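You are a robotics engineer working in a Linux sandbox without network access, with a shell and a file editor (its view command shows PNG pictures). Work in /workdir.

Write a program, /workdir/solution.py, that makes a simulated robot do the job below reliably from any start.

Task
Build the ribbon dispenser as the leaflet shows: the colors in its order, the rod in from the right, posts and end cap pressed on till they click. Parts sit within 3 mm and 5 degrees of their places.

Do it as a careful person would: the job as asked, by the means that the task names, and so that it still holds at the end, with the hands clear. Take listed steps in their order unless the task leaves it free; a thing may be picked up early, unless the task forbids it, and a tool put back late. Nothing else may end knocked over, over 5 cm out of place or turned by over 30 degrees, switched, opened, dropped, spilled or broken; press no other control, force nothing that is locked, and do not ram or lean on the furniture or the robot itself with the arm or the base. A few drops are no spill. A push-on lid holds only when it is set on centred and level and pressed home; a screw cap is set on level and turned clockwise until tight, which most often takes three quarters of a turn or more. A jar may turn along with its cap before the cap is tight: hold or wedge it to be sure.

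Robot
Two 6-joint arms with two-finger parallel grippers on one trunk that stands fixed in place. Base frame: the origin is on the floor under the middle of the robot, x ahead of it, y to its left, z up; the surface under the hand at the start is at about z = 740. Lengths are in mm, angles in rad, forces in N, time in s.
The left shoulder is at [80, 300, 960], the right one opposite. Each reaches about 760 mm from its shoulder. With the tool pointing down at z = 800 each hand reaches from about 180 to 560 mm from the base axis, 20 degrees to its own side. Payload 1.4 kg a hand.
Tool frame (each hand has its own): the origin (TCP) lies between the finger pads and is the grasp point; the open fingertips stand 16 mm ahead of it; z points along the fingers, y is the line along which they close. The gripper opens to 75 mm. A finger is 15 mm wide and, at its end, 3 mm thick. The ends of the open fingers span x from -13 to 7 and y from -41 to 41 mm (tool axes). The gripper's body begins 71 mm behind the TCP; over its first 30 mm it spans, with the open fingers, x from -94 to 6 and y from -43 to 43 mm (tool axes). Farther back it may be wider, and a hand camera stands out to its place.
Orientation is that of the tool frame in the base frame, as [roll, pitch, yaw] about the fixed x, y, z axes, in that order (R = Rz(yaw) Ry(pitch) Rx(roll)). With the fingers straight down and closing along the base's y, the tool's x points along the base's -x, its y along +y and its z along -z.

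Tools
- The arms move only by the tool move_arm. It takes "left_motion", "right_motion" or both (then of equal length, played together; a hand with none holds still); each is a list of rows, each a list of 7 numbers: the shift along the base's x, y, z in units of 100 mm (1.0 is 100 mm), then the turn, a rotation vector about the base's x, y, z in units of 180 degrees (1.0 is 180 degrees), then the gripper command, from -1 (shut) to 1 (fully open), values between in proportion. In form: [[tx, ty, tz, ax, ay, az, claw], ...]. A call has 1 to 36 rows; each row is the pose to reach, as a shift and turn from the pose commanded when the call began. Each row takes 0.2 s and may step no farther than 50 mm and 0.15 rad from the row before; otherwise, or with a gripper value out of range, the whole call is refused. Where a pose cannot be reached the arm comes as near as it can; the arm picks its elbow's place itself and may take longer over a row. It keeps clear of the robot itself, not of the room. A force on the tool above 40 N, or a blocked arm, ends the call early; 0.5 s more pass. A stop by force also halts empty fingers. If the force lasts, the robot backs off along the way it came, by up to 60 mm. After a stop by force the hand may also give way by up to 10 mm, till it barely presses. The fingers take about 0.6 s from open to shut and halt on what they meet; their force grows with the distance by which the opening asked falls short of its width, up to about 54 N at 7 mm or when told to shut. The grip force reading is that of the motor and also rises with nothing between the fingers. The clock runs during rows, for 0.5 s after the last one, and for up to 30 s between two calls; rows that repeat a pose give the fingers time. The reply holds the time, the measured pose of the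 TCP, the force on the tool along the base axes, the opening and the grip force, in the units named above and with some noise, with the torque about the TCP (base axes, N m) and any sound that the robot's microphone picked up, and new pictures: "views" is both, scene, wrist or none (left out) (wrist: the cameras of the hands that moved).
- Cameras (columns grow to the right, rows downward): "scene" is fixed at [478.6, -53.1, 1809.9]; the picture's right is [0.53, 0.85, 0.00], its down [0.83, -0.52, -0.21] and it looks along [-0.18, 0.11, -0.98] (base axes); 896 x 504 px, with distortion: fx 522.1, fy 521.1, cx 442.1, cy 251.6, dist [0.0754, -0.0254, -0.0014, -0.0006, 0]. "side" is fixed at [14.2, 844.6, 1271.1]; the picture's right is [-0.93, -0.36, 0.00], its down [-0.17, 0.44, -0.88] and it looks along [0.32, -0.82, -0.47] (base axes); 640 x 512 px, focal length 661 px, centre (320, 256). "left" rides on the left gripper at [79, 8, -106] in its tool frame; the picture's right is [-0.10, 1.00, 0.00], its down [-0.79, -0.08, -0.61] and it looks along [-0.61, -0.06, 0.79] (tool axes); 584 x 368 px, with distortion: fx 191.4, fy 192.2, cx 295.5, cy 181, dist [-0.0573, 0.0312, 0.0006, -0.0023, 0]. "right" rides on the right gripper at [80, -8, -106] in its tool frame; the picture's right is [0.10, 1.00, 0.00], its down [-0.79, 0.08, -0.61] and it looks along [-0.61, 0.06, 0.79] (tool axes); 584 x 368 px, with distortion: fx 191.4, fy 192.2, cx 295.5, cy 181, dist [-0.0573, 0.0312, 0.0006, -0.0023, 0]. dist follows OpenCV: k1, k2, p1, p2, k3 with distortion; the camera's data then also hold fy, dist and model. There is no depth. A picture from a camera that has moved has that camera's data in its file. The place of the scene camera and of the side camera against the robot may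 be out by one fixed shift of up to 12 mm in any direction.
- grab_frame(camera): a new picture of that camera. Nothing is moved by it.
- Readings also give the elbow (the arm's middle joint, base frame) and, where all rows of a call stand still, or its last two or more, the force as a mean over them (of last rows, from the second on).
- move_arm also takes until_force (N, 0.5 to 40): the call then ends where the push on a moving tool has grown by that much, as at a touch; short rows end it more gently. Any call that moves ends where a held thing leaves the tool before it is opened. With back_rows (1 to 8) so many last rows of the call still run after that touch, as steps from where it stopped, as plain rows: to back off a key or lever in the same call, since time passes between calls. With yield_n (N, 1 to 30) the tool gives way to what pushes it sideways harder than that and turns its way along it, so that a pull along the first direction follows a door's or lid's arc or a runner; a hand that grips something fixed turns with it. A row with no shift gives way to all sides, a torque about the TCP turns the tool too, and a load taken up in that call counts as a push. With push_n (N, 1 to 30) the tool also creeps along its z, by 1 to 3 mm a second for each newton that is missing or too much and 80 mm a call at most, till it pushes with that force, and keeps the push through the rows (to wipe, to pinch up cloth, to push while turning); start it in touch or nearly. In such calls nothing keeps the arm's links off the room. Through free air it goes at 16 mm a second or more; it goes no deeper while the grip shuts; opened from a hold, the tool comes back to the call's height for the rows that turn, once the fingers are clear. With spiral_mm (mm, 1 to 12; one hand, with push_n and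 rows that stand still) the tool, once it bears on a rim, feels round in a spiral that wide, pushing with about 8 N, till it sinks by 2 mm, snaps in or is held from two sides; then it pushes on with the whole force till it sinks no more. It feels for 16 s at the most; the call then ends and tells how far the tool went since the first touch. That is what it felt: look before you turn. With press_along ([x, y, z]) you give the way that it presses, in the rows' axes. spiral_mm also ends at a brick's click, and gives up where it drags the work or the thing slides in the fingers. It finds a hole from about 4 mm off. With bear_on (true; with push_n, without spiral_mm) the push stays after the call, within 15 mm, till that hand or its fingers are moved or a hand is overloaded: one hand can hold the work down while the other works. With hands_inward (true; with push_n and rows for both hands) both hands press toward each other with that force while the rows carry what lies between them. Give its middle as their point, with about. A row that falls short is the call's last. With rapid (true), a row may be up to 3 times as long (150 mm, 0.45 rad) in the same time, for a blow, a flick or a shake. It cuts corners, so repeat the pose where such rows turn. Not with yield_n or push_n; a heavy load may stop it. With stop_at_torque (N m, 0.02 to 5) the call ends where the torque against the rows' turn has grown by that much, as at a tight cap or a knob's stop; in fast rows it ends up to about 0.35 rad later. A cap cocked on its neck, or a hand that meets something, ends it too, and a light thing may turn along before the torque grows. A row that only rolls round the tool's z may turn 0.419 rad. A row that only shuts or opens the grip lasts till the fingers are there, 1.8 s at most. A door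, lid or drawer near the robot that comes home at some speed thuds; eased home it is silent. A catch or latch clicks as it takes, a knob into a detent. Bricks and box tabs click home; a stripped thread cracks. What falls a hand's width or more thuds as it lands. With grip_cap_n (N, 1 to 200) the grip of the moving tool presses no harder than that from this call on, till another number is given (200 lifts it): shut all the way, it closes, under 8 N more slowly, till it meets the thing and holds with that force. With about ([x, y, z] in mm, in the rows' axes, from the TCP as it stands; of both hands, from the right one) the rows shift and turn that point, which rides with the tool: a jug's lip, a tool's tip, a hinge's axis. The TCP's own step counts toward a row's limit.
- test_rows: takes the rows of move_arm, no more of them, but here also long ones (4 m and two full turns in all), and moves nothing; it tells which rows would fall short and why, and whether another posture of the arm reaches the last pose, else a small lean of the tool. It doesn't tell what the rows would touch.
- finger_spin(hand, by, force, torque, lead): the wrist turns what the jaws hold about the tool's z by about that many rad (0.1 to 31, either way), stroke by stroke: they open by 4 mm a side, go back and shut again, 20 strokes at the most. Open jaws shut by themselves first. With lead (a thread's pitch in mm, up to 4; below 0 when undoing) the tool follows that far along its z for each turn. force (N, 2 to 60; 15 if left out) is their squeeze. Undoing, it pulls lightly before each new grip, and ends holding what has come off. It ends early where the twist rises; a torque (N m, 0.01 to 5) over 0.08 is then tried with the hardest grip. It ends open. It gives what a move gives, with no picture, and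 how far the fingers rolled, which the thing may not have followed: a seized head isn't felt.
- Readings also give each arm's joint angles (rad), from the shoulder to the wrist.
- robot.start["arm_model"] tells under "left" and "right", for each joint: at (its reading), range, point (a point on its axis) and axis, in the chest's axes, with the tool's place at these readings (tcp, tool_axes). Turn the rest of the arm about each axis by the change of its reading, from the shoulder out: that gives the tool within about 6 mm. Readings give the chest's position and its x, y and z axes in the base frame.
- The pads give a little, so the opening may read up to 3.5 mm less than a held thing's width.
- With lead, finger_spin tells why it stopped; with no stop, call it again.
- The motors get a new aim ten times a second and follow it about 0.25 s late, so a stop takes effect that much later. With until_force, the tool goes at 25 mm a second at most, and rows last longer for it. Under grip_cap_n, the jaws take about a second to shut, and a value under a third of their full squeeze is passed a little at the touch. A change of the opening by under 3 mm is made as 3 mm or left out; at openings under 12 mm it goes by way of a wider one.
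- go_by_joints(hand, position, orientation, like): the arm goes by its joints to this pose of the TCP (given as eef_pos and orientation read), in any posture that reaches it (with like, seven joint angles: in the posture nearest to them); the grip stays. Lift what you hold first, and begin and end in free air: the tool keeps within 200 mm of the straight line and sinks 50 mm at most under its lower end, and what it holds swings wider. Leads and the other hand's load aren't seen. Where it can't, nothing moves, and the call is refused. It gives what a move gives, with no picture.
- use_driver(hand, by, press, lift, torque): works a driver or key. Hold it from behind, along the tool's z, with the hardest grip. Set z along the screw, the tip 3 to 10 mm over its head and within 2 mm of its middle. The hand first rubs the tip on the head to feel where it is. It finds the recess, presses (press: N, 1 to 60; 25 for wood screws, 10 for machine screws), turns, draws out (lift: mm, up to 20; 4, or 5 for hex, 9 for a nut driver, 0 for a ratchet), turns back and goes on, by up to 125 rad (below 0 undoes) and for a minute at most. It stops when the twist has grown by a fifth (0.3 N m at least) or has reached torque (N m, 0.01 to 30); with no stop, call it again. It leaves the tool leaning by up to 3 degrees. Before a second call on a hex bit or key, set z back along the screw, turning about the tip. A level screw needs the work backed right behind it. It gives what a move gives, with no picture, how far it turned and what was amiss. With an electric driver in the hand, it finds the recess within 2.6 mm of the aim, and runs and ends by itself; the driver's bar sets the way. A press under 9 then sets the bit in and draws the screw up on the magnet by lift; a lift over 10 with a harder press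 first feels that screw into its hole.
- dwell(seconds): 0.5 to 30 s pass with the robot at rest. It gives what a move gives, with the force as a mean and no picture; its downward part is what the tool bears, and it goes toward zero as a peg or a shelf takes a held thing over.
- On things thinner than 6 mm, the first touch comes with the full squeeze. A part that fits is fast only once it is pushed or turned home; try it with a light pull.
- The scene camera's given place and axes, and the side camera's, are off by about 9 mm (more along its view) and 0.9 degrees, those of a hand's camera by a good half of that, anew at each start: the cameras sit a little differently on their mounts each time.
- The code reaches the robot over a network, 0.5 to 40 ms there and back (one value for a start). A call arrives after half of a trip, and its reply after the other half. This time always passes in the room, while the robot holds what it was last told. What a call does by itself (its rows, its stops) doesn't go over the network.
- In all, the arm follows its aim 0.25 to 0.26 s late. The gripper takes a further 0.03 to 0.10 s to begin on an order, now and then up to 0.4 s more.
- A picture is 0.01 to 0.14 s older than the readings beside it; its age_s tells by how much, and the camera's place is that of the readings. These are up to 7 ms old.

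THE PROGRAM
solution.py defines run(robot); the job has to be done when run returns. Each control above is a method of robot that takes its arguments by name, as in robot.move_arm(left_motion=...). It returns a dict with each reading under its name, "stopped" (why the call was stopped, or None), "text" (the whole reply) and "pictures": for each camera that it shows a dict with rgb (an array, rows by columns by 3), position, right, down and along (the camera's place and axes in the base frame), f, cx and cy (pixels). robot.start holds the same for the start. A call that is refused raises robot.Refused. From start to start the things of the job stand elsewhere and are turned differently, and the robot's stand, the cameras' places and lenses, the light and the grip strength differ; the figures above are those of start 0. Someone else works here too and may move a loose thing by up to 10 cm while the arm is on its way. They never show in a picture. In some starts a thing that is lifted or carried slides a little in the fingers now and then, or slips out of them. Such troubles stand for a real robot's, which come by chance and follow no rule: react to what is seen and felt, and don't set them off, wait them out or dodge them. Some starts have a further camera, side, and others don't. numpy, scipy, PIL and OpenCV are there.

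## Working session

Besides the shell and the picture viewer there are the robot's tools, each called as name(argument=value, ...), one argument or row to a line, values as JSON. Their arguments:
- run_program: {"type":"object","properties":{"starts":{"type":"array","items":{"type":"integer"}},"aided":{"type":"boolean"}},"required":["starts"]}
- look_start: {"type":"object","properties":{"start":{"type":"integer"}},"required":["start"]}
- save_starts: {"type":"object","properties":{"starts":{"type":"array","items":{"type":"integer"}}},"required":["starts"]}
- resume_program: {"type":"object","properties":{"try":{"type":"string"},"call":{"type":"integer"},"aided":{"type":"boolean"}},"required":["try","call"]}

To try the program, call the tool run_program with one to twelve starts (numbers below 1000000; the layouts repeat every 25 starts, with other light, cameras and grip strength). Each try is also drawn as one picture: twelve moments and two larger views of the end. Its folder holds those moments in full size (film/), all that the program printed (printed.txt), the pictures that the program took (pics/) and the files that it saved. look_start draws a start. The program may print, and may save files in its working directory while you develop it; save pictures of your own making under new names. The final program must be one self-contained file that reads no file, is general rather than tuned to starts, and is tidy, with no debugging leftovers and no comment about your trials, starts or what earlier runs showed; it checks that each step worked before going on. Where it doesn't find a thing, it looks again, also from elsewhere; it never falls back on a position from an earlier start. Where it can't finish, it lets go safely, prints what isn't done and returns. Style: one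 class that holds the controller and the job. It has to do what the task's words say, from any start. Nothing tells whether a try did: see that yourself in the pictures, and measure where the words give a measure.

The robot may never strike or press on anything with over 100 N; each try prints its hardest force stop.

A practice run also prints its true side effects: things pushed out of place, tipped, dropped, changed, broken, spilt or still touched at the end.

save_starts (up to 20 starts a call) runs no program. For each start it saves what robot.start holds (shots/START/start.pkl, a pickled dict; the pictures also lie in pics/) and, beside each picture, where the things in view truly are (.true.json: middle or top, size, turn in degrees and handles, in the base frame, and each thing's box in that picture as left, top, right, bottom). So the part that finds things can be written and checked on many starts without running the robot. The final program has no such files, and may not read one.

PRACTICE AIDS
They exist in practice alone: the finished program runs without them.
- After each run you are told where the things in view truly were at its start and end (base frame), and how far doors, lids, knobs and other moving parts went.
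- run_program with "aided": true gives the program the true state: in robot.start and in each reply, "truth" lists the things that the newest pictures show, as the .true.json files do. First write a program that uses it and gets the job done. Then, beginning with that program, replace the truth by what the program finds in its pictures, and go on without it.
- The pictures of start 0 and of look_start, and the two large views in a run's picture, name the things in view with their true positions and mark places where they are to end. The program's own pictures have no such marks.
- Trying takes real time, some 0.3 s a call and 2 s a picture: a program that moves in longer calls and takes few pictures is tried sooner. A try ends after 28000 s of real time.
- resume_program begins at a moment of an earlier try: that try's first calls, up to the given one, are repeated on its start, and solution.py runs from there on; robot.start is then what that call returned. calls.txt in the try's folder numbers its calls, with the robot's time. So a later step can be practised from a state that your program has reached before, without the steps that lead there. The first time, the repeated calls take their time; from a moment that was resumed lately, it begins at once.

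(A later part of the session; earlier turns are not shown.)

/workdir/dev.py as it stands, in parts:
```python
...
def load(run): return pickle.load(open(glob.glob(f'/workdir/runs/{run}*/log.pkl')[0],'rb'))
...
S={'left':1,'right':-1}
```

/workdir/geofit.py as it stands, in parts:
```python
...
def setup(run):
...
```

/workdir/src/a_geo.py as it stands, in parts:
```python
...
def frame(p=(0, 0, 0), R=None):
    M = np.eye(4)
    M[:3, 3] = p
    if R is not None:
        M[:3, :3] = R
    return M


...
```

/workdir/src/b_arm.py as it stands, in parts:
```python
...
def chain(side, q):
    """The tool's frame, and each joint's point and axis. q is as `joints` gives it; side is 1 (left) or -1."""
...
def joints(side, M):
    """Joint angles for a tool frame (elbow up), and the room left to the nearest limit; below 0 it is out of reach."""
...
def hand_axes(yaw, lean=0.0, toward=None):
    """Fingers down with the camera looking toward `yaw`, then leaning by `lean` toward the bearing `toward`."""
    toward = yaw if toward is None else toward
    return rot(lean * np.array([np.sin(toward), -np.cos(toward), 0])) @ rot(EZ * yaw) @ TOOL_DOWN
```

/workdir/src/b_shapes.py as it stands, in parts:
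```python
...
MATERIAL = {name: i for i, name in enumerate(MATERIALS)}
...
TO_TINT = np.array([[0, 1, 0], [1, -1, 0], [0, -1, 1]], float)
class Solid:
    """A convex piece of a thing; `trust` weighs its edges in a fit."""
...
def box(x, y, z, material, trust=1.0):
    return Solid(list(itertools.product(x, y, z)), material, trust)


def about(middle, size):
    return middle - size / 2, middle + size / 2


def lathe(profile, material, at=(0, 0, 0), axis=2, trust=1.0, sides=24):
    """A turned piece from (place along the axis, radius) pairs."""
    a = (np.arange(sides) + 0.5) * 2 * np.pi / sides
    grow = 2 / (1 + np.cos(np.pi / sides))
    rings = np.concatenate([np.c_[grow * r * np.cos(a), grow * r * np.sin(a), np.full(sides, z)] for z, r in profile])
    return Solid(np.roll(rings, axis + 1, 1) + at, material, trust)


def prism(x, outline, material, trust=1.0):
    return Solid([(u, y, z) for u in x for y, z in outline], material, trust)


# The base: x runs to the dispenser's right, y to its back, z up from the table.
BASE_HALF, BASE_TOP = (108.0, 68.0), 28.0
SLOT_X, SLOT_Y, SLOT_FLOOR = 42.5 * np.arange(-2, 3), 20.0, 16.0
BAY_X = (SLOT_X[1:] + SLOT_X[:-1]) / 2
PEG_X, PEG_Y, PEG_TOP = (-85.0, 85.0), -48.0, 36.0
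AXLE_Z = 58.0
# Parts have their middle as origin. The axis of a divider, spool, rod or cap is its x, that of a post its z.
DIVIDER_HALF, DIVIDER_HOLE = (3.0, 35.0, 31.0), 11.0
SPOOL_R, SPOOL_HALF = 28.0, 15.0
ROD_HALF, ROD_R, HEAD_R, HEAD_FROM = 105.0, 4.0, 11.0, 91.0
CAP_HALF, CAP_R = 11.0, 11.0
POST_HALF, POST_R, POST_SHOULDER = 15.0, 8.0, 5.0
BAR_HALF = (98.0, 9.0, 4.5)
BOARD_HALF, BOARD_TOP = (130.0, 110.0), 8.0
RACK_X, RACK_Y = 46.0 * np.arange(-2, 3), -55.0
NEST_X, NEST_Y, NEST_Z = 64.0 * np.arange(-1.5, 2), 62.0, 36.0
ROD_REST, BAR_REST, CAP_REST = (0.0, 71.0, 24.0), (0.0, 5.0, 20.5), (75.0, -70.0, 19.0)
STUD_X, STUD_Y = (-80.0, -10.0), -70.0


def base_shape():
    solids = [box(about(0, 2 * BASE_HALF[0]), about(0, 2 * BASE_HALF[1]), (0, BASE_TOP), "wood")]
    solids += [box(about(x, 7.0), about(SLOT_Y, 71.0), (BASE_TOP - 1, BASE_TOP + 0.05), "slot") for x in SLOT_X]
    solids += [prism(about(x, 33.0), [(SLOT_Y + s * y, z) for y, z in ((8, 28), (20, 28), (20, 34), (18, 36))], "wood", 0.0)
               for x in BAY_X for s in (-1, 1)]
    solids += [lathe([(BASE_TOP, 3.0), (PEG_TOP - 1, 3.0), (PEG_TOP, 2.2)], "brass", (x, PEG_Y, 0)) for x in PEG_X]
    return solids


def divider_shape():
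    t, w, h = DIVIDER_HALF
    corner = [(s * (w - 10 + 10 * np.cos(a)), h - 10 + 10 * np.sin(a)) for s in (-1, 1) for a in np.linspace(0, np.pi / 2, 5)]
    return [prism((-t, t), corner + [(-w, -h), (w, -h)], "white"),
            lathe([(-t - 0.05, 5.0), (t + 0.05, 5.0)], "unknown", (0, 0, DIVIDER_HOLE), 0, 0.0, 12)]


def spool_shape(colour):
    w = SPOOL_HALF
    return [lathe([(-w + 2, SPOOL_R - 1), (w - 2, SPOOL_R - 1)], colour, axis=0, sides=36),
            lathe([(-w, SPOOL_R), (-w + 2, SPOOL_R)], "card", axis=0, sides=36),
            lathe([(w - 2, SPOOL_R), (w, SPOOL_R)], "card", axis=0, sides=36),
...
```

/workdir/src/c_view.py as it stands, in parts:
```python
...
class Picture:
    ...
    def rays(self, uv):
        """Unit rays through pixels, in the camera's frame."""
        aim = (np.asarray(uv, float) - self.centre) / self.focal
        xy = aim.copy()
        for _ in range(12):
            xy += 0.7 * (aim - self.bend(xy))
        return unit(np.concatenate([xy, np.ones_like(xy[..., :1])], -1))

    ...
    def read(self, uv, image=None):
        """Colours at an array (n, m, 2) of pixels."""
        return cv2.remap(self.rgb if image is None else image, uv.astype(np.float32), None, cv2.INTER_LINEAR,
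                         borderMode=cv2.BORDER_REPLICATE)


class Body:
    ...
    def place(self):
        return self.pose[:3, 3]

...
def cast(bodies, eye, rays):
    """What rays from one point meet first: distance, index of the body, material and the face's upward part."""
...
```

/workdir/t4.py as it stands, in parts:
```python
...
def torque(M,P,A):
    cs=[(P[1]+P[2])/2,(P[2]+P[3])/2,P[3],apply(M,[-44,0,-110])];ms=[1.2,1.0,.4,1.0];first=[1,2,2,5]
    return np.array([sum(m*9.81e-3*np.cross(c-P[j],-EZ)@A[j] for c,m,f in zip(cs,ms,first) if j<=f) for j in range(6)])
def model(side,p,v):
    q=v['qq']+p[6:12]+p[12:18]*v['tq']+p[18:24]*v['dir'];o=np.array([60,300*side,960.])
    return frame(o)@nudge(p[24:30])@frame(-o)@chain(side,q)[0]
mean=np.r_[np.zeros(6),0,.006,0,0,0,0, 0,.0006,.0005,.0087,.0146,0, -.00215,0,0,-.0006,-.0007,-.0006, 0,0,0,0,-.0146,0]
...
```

View /workdir/tmp/a.png

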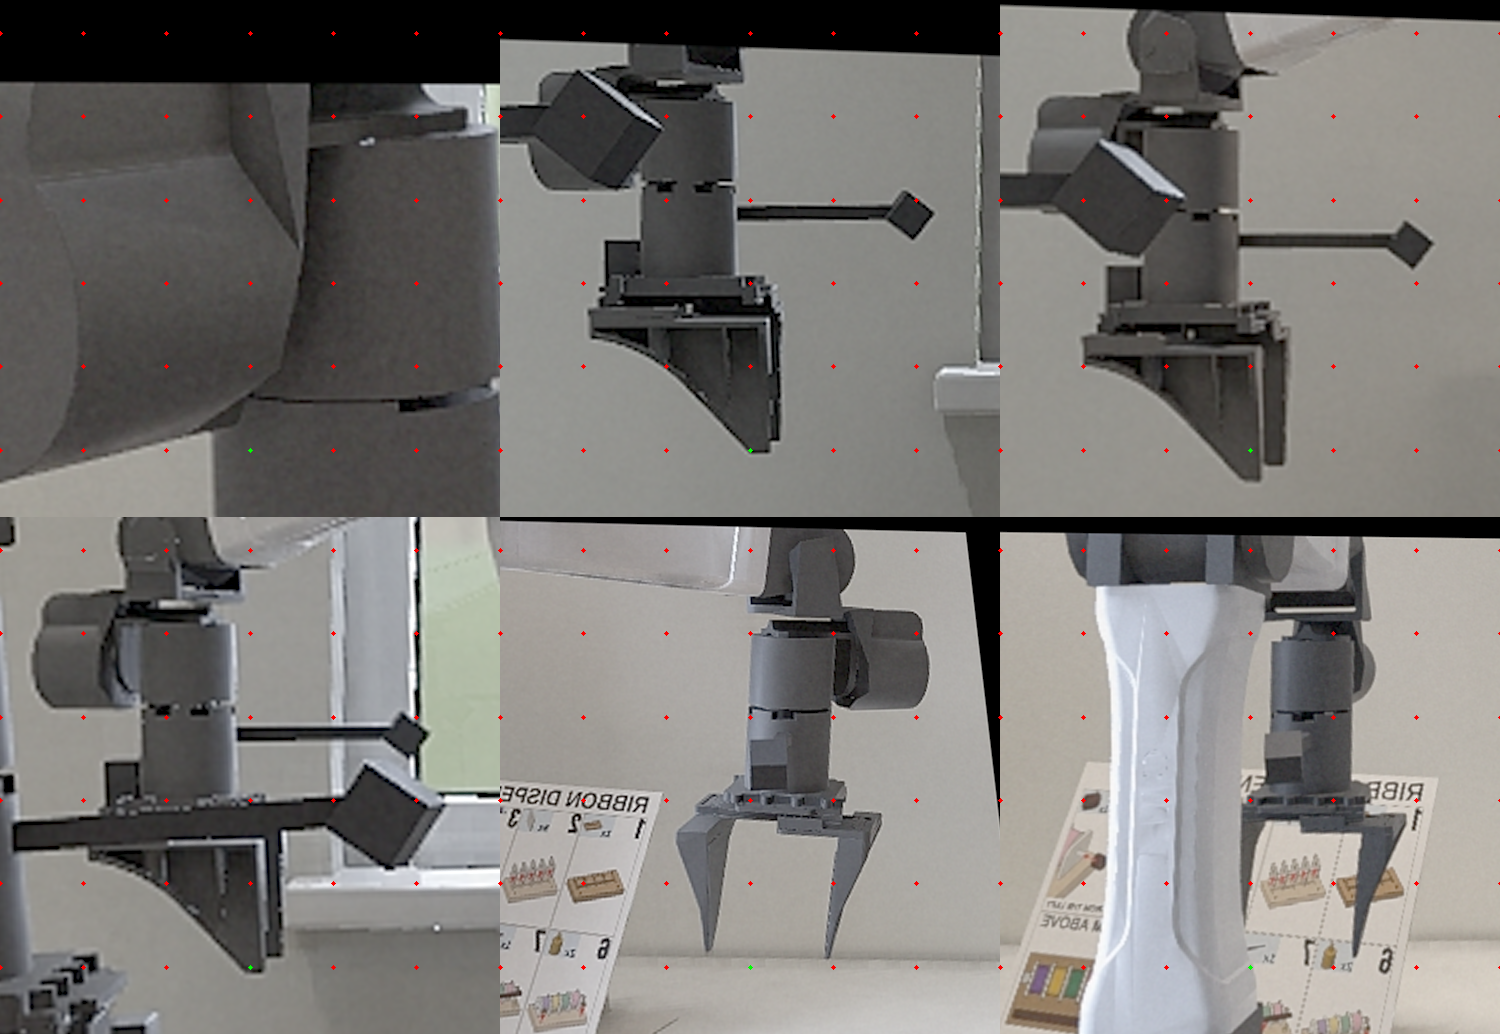

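```bash
cd /workdir && python3 - <<'EOF'
s=open('src/b_shapes.py').read()
a=s.index("# The base: x runs");s=s[:a]+'''# The base: x runs to the dispenser's right, y to its back, z up from the table.
BASE_HALF, BASE_TOP = (108.0, 68.0), 26.0
SLOT_X, SLOT_Y, SLOT_FLOOR = 42.0 * np.arange(-2, 3), 20.0, 14.0
BAY_X = (SLOT_X[1:] + SLOT_X[:-1]) / 2
PEG_X, PEG_Y, PEG_TOP = (-84.0, 84.0), -48.0, 36.0
AXLE_Z = 55.5
# Parts have their middle as origin. The axis of a divider, spool, rod or cap is its x, that of a post its z.
DIVIDER_HALF, DIVIDER_HOLE = (3.0, 35.0, 31.0), 10.5
SPOOL_R, SPOOL_HALF = 28.0, 15.0
ROD_HALF, ROD_R, HEAD_R, HEAD_FROM = 105.0, 3.0, 11.0, 89.0
CAP_HALF, CAP_R = 11.0, 11.0
POST_HALF, POST_R, POST_SHOULDER = 15.0, 8.0, 4.0
BAR_HALF = (98.0, 9.0, 4.5)
BOARD_HALF, BOARD_TOP = (130.0, 110.0), 8.0
RACK_X, RACK_Y = 46.0 * np.arange(-2, 3), -55.0
NEST_X, NEST_Y, NEST_Z = 64.0 * np.arange(-1.5, 2), 61.3, 36.0
ROD_REST, BAR_REST, CAP_REST = (0.0, 71.3, 24.0), (0.0, 5.3, 20.5), (75.0, -70.4, 19.0)
STUD_X, STUD_Y = (-80.0, -10.0), -70.0
# A finger from its tip back: the tool's z, the span in x, and its faces' distances from the pad's plane.
FINGER = ((15.5, -1.5, 4.3, 0, 2.6), (10, -6.5, 5.5, 0, 3.4), (-5, -20, 5.6, 0, 6.1), (-18, -31, 6.2, 0.6, 8.6),
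          (-32, -44, 6.2, 1.2, 15), (-45, -60, 6.2, 1.3, 20.4), (-56, -100, 6.2, 1.3, 26), (-70, -100, 6.2, 1.3, 28))


def base_shape():
    solids = [box(about(0, 2 * BASE_HALF[0]), about(0, 2 * BASE_HALF[1]), (0, BASE_TOP), "wood")]
    solids += [box(about(x, 6.8), about(SLOT_Y, 71.0), (BASE_TOP - 1, BASE_TOP + 0.05), "slot") for x in SLOT_X]
    wedge = ((11, BASE_TOP), (23, BASE_TOP), (23, BASE_TOP + 8.5))
    solids += [prism(about(x, 35.0), [(SLOT_Y + s * y, z) for y, z in wedge], "wood", 0.0) for x in BAY_X for s in (-1, 1)]
    solids += [lathe([(BASE_TOP, 2.8), (PEG_TOP - 1, 2.8), (PEG_TOP, 1.8)], "brass", (x, PEG_Y, 0), sides=12) for x in PEG_X]
    return solids


def divider_shape():
    t, w, h = DIVIDER_HALF
    corner = [(s * (w - 12 + 12 * np.cos(a)), h - 12 + 12 * np.sin(a)) for s in (-1, 1) for a in np.linspace(0, np.pi / 2, 5)]
    return [prism((-t, t), corner + [(-w, -h), (w, -h)], "white"),
            lathe([(-t - 0.05, 4.8), (t + 0.05, 4.8)], "bore", (0, 0, DIVIDER_HOLE), 0, 0.5, 12)]


def spool_shape(colour):
    w = SPOOL_HALF
    return [lathe([(-w + 1.6, SPOOL_R - 1.4), (w - 1.6, SPOOL_R - 1.4)], colour, axis=0, sides=36),
            lathe([(-w, SPOOL_R), (-w + 1.6, SPOOL_R)], "card", axis=0, sides=36),
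            lathe([(w - 1.6, SPOOL_R), (w, SPOOL_R)], "card", axis=0, sides=36),
            lathe([(-w - 0.05, 7.2), (w + 0.05, 7.2)], "bore", axis=0)]


def rod_shape():
    return [lathe([(-ROD_HALF, 0.9), (-ROD_HALF + 6, ROD_R), (HEAD_FROM, ROD_R)], "steel", axis=0),
            lathe([(HEAD_FROM, HEAD_R), (ROD_HALF, HEAD_R)], "steel", axis=0)]


def cap_shape():
    return [lathe([(-CAP_HALF, 8.1), (-CAP_HALF + 3.8, CAP_R), (CAP_HALF, CAP_R)], "walnut", axis=0),
            lathe([(0, 4.3), (CAP_HALF + 0.05, 4.3)], "bore", axis=0, trust=0.3)]


def post_shape():
    return [lathe([(-POST_HALF, POST_R), (POST_SHOULDER, POST_R)], "brass"),
            lathe([(POST_SHOULDER, 3.0), (POST_HALF - 4, 3.0), (POST_HALF, 1.2)], "brass", sides=12),
            lathe([(-POST_HALF - 0.05, 4.3), (0, 4.3)], "bore", trust=0.3, sides=12)]


def bar_shape():
    x, y, z = BAR_HALF
    return [box((-x, x), (-y, y), (-z, z), "walnut")] + [
        lathe([(-z - 0.05, 3.5), (z + 0.05, 3.5)], "bore", (u, 0, 0), trust=0.5, sides=12) for u in PEG_X]


def plate():
    return box(about(0, 2 * BOARD_HALF[0]), about(0, 2 * BOARD_HALF[1]), (0, BOARD_TOP), "felt")


def spool_board_shape():
    solids = [plate()]
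    solids += [box(about(x + s * 6.6, 6.0), about(RACK_Y, 70.0), (BOARD_TOP, 20), "holder", 0.5) for x in RACK_X for s in (-1, 1)]
    solids += [box(about(x, 36.0), about(NEST_Y + s * 18.0, 9.0), (BOARD_TOP, 17), "holder", 0.0) for x in NEST_X for s in (-1, 1)]
    return solids


def rod_board_shape():
    solids = [plate()]
    solids += [box(about(x, 10.0), about(BAR_REST[1], 40.0), (BOARD_TOP, 16), "holder", 0.5) for x in (-60, 60)]
    for x in (-70, 50):
        solids.append(box(about(x, 10.0), about(ROD_REST[1], 40.0), (BOARD_TOP, 20), "holder", 0.5))
        solids += [box(about(x, 10.0), about(ROD_REST[1] + s * 7.8, 8.8), (20, 25), "holder", 0.5) for s in (-1, 1)]
    solids += [box(about(CAP_REST[0], 30.0), about(STUD_Y + s * 12.0, 6.0), (BOARD_TOP, 12), "holder", 0.5) for s in (-1, 1)]
    solids += [lathe([(BOARD_TOP, 2.3), (16, 2.3)], "holder", (x, STUD_Y, 0), trust=0.5, sides=12) for x in STUD_X]
    return solids


def finger_shape(side):
    """A finger in the tool's axes, its pad at y = 0 and its back toward `side`."""
    return [Solid([(x, side * y, level[0]) for level in pair for x in level[1:3] for y in level[3:]], "hand", float(pair[1][0] > -50))
            for pair in zip(FINGER, FINGER[1:])]


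def palm_shape():
    return [box((-94, 6), (-48, 48), (-101, -60), "hand", 0.0),
            lathe([(-200, 32.0), (-101, 32.0)], "hand", (-44, 0, 0), trust=0.0, sides=12)]
'''
open('src/b_shapes.py','w').write(s)
EOF
cat > t8.py <<'EOF'
from geofit import *
rows=[]
for run in ['004_start%d'%s for s in(0,2,3,8,10,12)]:
    W,views=setup(run);Wl,vl=pickle.load(open(f'tmp/init_{run}.pkl','rb'))
    for k in W:W[k].local=Wl[k]
    for v,(a,b,sc) in list(zip(views,vl))[::2]:
        if sc<.4: continue
        v.tool.local=a;eye=a@b;g=np.stack(np.meshgrid(np.arange(0,584,1.),np.arange(0,300,1.)),-1)
        d,o,m,u=cast(list(W.values())+v.fs+[v.tool],eye[:3,3],v.pic.rays(g.reshape(-1,2))@eye[:3,:3].T)
        m=m.reshape(300,584);u=u.reshape(300,584);lg=np.log(v.pic.rgb[:300]+6)@TO_TINT.T
        X=(eye[:3,3]+d[:,None]*(v.pic.rays(g.reshape(-1,2))@eye[:3,:3].T)).reshape(300,584,3)
        near=cv2.dilate(((m!=0)&(m!=MATERIAL['hand'])&(m!=MATERIAL['unknown'])).astype(np.uint8),np.ones((25,25)))>0
        t=(m==0)&near&(X[...,0]>280)&(X[...,0]<W['base'].place[0]+110)
        if t.sum()<500: continue
        ref=np.median(lg[t],0)
        for k,i in MATERIAL.items():
            for j,(lo,hi) in enumerate(((.75,2),(.25,.75),(-.25,.25))):
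                w=cv2.erode(((m==i)&(u>lo)&(u<=hi)&(near|(i!=0))).astype(np.uint8),np.ones((3,3) if k not in('white','card') or j else (2,2)))>0
                if w.sum()>5: x=lg[w]-ref;rows.append((i,j,*np.median(x,0),*(1.48*np.median(abs(x-np.median(x,0)),0))))
R=np.array(rows)
for k,i in MATERIAL.items():
    for j in range(3):
        x=R[(R[:,0]==i)&(R[:,1]==j)]
        if len(x)>3: md=np.median(x[:,2:5],0);print(f'{k:8}',j,len(x),md,'between',x[:,2:5].std(0),'within',np.median(x[:,5:],0))
EOF
python3 t8.py 2>&1 | grep -v Warn
cat >> t4.py <<'EOF'
def ref(x):
    e=[]
    for (run,h,V),o in zip(D,out):
        M=frame([x[0],x[1]*S[h],x[2]],hand_axes(x[3]*S[h],x[4]));q=joints(S[h],M)[0]
        e.append(model(S[h],o[:30],dict(qq=q,tq=torque(*chain(S[h],q)),dir=np.zeros(6)))[:3,3]-M[:3,3])
    return np.array(e)
r=least_squares(lambda x:(ref(x)-ref(x).mean(0)).ravel(),[350,200,800,0,0],x_scale=[100,100,100,1,1]);print(r.x,ref(r.x).mean(0),ref(r.x).std(0))
e=ref([350,150,800,0,0]);print(e.mean(0),e.std(0))
EOF
python3 t4.py | tail -2
```

```text
table    0 134 [ 0.03  0.   -0.  ] between [0.06 0.01 0.01] within [0.13 0.01 0.02]
felt     0 134 [-0.5  -0.2  -0.05] between [0.13 0.01 0.01] within [0.14 0.02 0.02]
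felt     2 66 [-0.98 -0.21 -0.08] between [0.25 0.03 0.06] within [0.11 0.03 0.03]
wood     0 97 [-0.24  0.19 -0.25] between [0.1  0.01 0.03] within [0.1  0.02 0.03]
wood     2 88 [-0.78  0.18 -0.25] between [0.2  0.04 0.06] within [0.15 0.03 0.04]
holder   0 123 [-0.61  0.17 -0.21] between [0.29 0.02 0.04] within [0.16 0.03 0.04]
holder   2 129 [-1.3   0.13 -0.27] between [0.27 0.04 0.06] within [0.2  0.06 0.07]
slot     0 81 [-1.37  0.27 -0.34] between [0.29 0.07 0.13] within [0.21 0.06 0.1 ]
white    0 59 [ 0.14 -0.01  0.03] between [0.09 0.01 0.02] within [0.08 0.01 0.02]
white    1 39 [-0.05 -0.01  0.04] between [0.17 0.03 0.05] within [0.04 0.01 0.01]
white    2 70 [-0.41 -0.02  0.03] between [0.24 0.03 0.05] within [0.19 0.02 0.03]
card     0 51 [-0.01  0.02 -0.03] between [0.12 0.04 0.03] within [0.09 0.03 0.04]
card     1 6 [-0.03  0.01 -0.01] between [0.16 0.03 0.02] within [0.06 0.02 0.02]
card     2 80 [-0.51 -0.   -0.03] between [0.27 0.03 0.05] within [0.15 0.02 0.03]
pink     0 62 [-0.41  0.5   0.22] between [0.17 0.03 0.03] within [0.08 0.03 0.03]
pink     1 64 [-0.65  0.51  0.27] between [0.25 0.03 0.05] within [0.06 0.02 0.01]
pink     2 49 [-0.97  0.42  0.25] between [0.3  0.07 0.05] within [0.05 0.04 0.03]
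green    0 65 [-0.41 -0.52 -0.24] between [0.16 0.06 0.04] within [0.08 0.08 0.05]
green    1 64 [-0.64 -0.6  -0.24] between [0.23 0.08 0.05] within [0.07 0.04 0.02]
green    2 50 [-0.88 -0.55 -0.21] between [0.27 0.09 0.07] within [0.05 0.05 0.02]
yellow   0 48 [-0.15  0.19 -0.88] between [0.1  0.01 0.06] within [0.04 0.01 0.11]
yellow   1 45 [-0.29  0.19 -0.91] between [0.12 0.01 0.08] within [0.06 0.01 0.05]
yellow   2 39 [-0.66  0.13 -0.73] between [0.15 0.03 0.13] within [0.06 0.02 0.08]
purple   0 57 [-0.78  0.28  0.59] between [0.14 0.03 0.03] within [0.1  0.04 0.07]
purple   1 55 [-1.    0.28  0.66] between [0.2  0.04 0.05] within [0.07 0.02 0.02]
purple   2 43 [-1.28  0.18  0.58] between [0.23 0.07 0.06] within [0.05 0.04 0.05]
walnut   0 85 [-0.96  0.2  -0.1 ] between [0.16 0.03 0.03] within [0.08 0.03 0.03]
walnut   1 37 [-1.33  0.26 -0.2 ] between [0.16 0.07 0.09] within [0.14 0.04 0.05]
walnut   2 68 [-1.75  0.18 -0.19] between [0.22 0.08 0.06] within [0.11 0.06 0.06]
brass    0 63 [-0.47  0.1  -0.54] between [0.2  0.12 0.23] within [0.24 0.1  0.2 ]
brass    1 58 [-0.62  0.11 -0.58] between [0.25 0.12 0.3 ] within [0.24 0.1  0.28]
brass    2 68 [-1.05  0.16 -0.89] between [0.25 0.2  0.31] within [0.12 0.05 0.16]
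steel    0 62 [-0.1  -0.02  0.01] between [0.17 0.01 0.02] within [0.22 0.01 0.02]
steel    1 46 [-0.29 -0.06  0.06] between [0.25 0.02 0.03] within [0.1  0.02 0.02]
steel    2 52 [-0.76 -0.07 -0.03] between [0.16 0.04 0.03] within [0.16 0.04 0.03]
bore     0 48 [-2.65  0.22 -0.07] between [0.58 0.2  0.08] within [0.21 0.13 0.09]
bore     2 85 [-1.05 -0.02 -0.  ] between [0.55 0.21 0.18] within [0.23 0.06 0.05]
hand     0 66 [-0.67 -0.01  0.01] between [0.29 0.02 0.04] within [0.6  0.03 0.05]
hand     1 47 [-1.12  0.01 -0.  ] between [0.21 0.02 0.04] within [0.08 0.02 0.03]
hand     2 124 [-1.27 -0.01  0.04] between [0.19 0.03 0.05] within [0.2  0.04 0.05]
unknown  0 57 [-0.16  0.   -0.02] between [0.22 0.02 0.04] within [0.05 0.01 0.01]
[429.6  331.77 853.07  -0.12   0.02] [-0.19 -0.13 -0.13] [0.42 0.91 0.41]
[ 0.83 -0.07 -0.86] [1.06 5.13 0.48]
```

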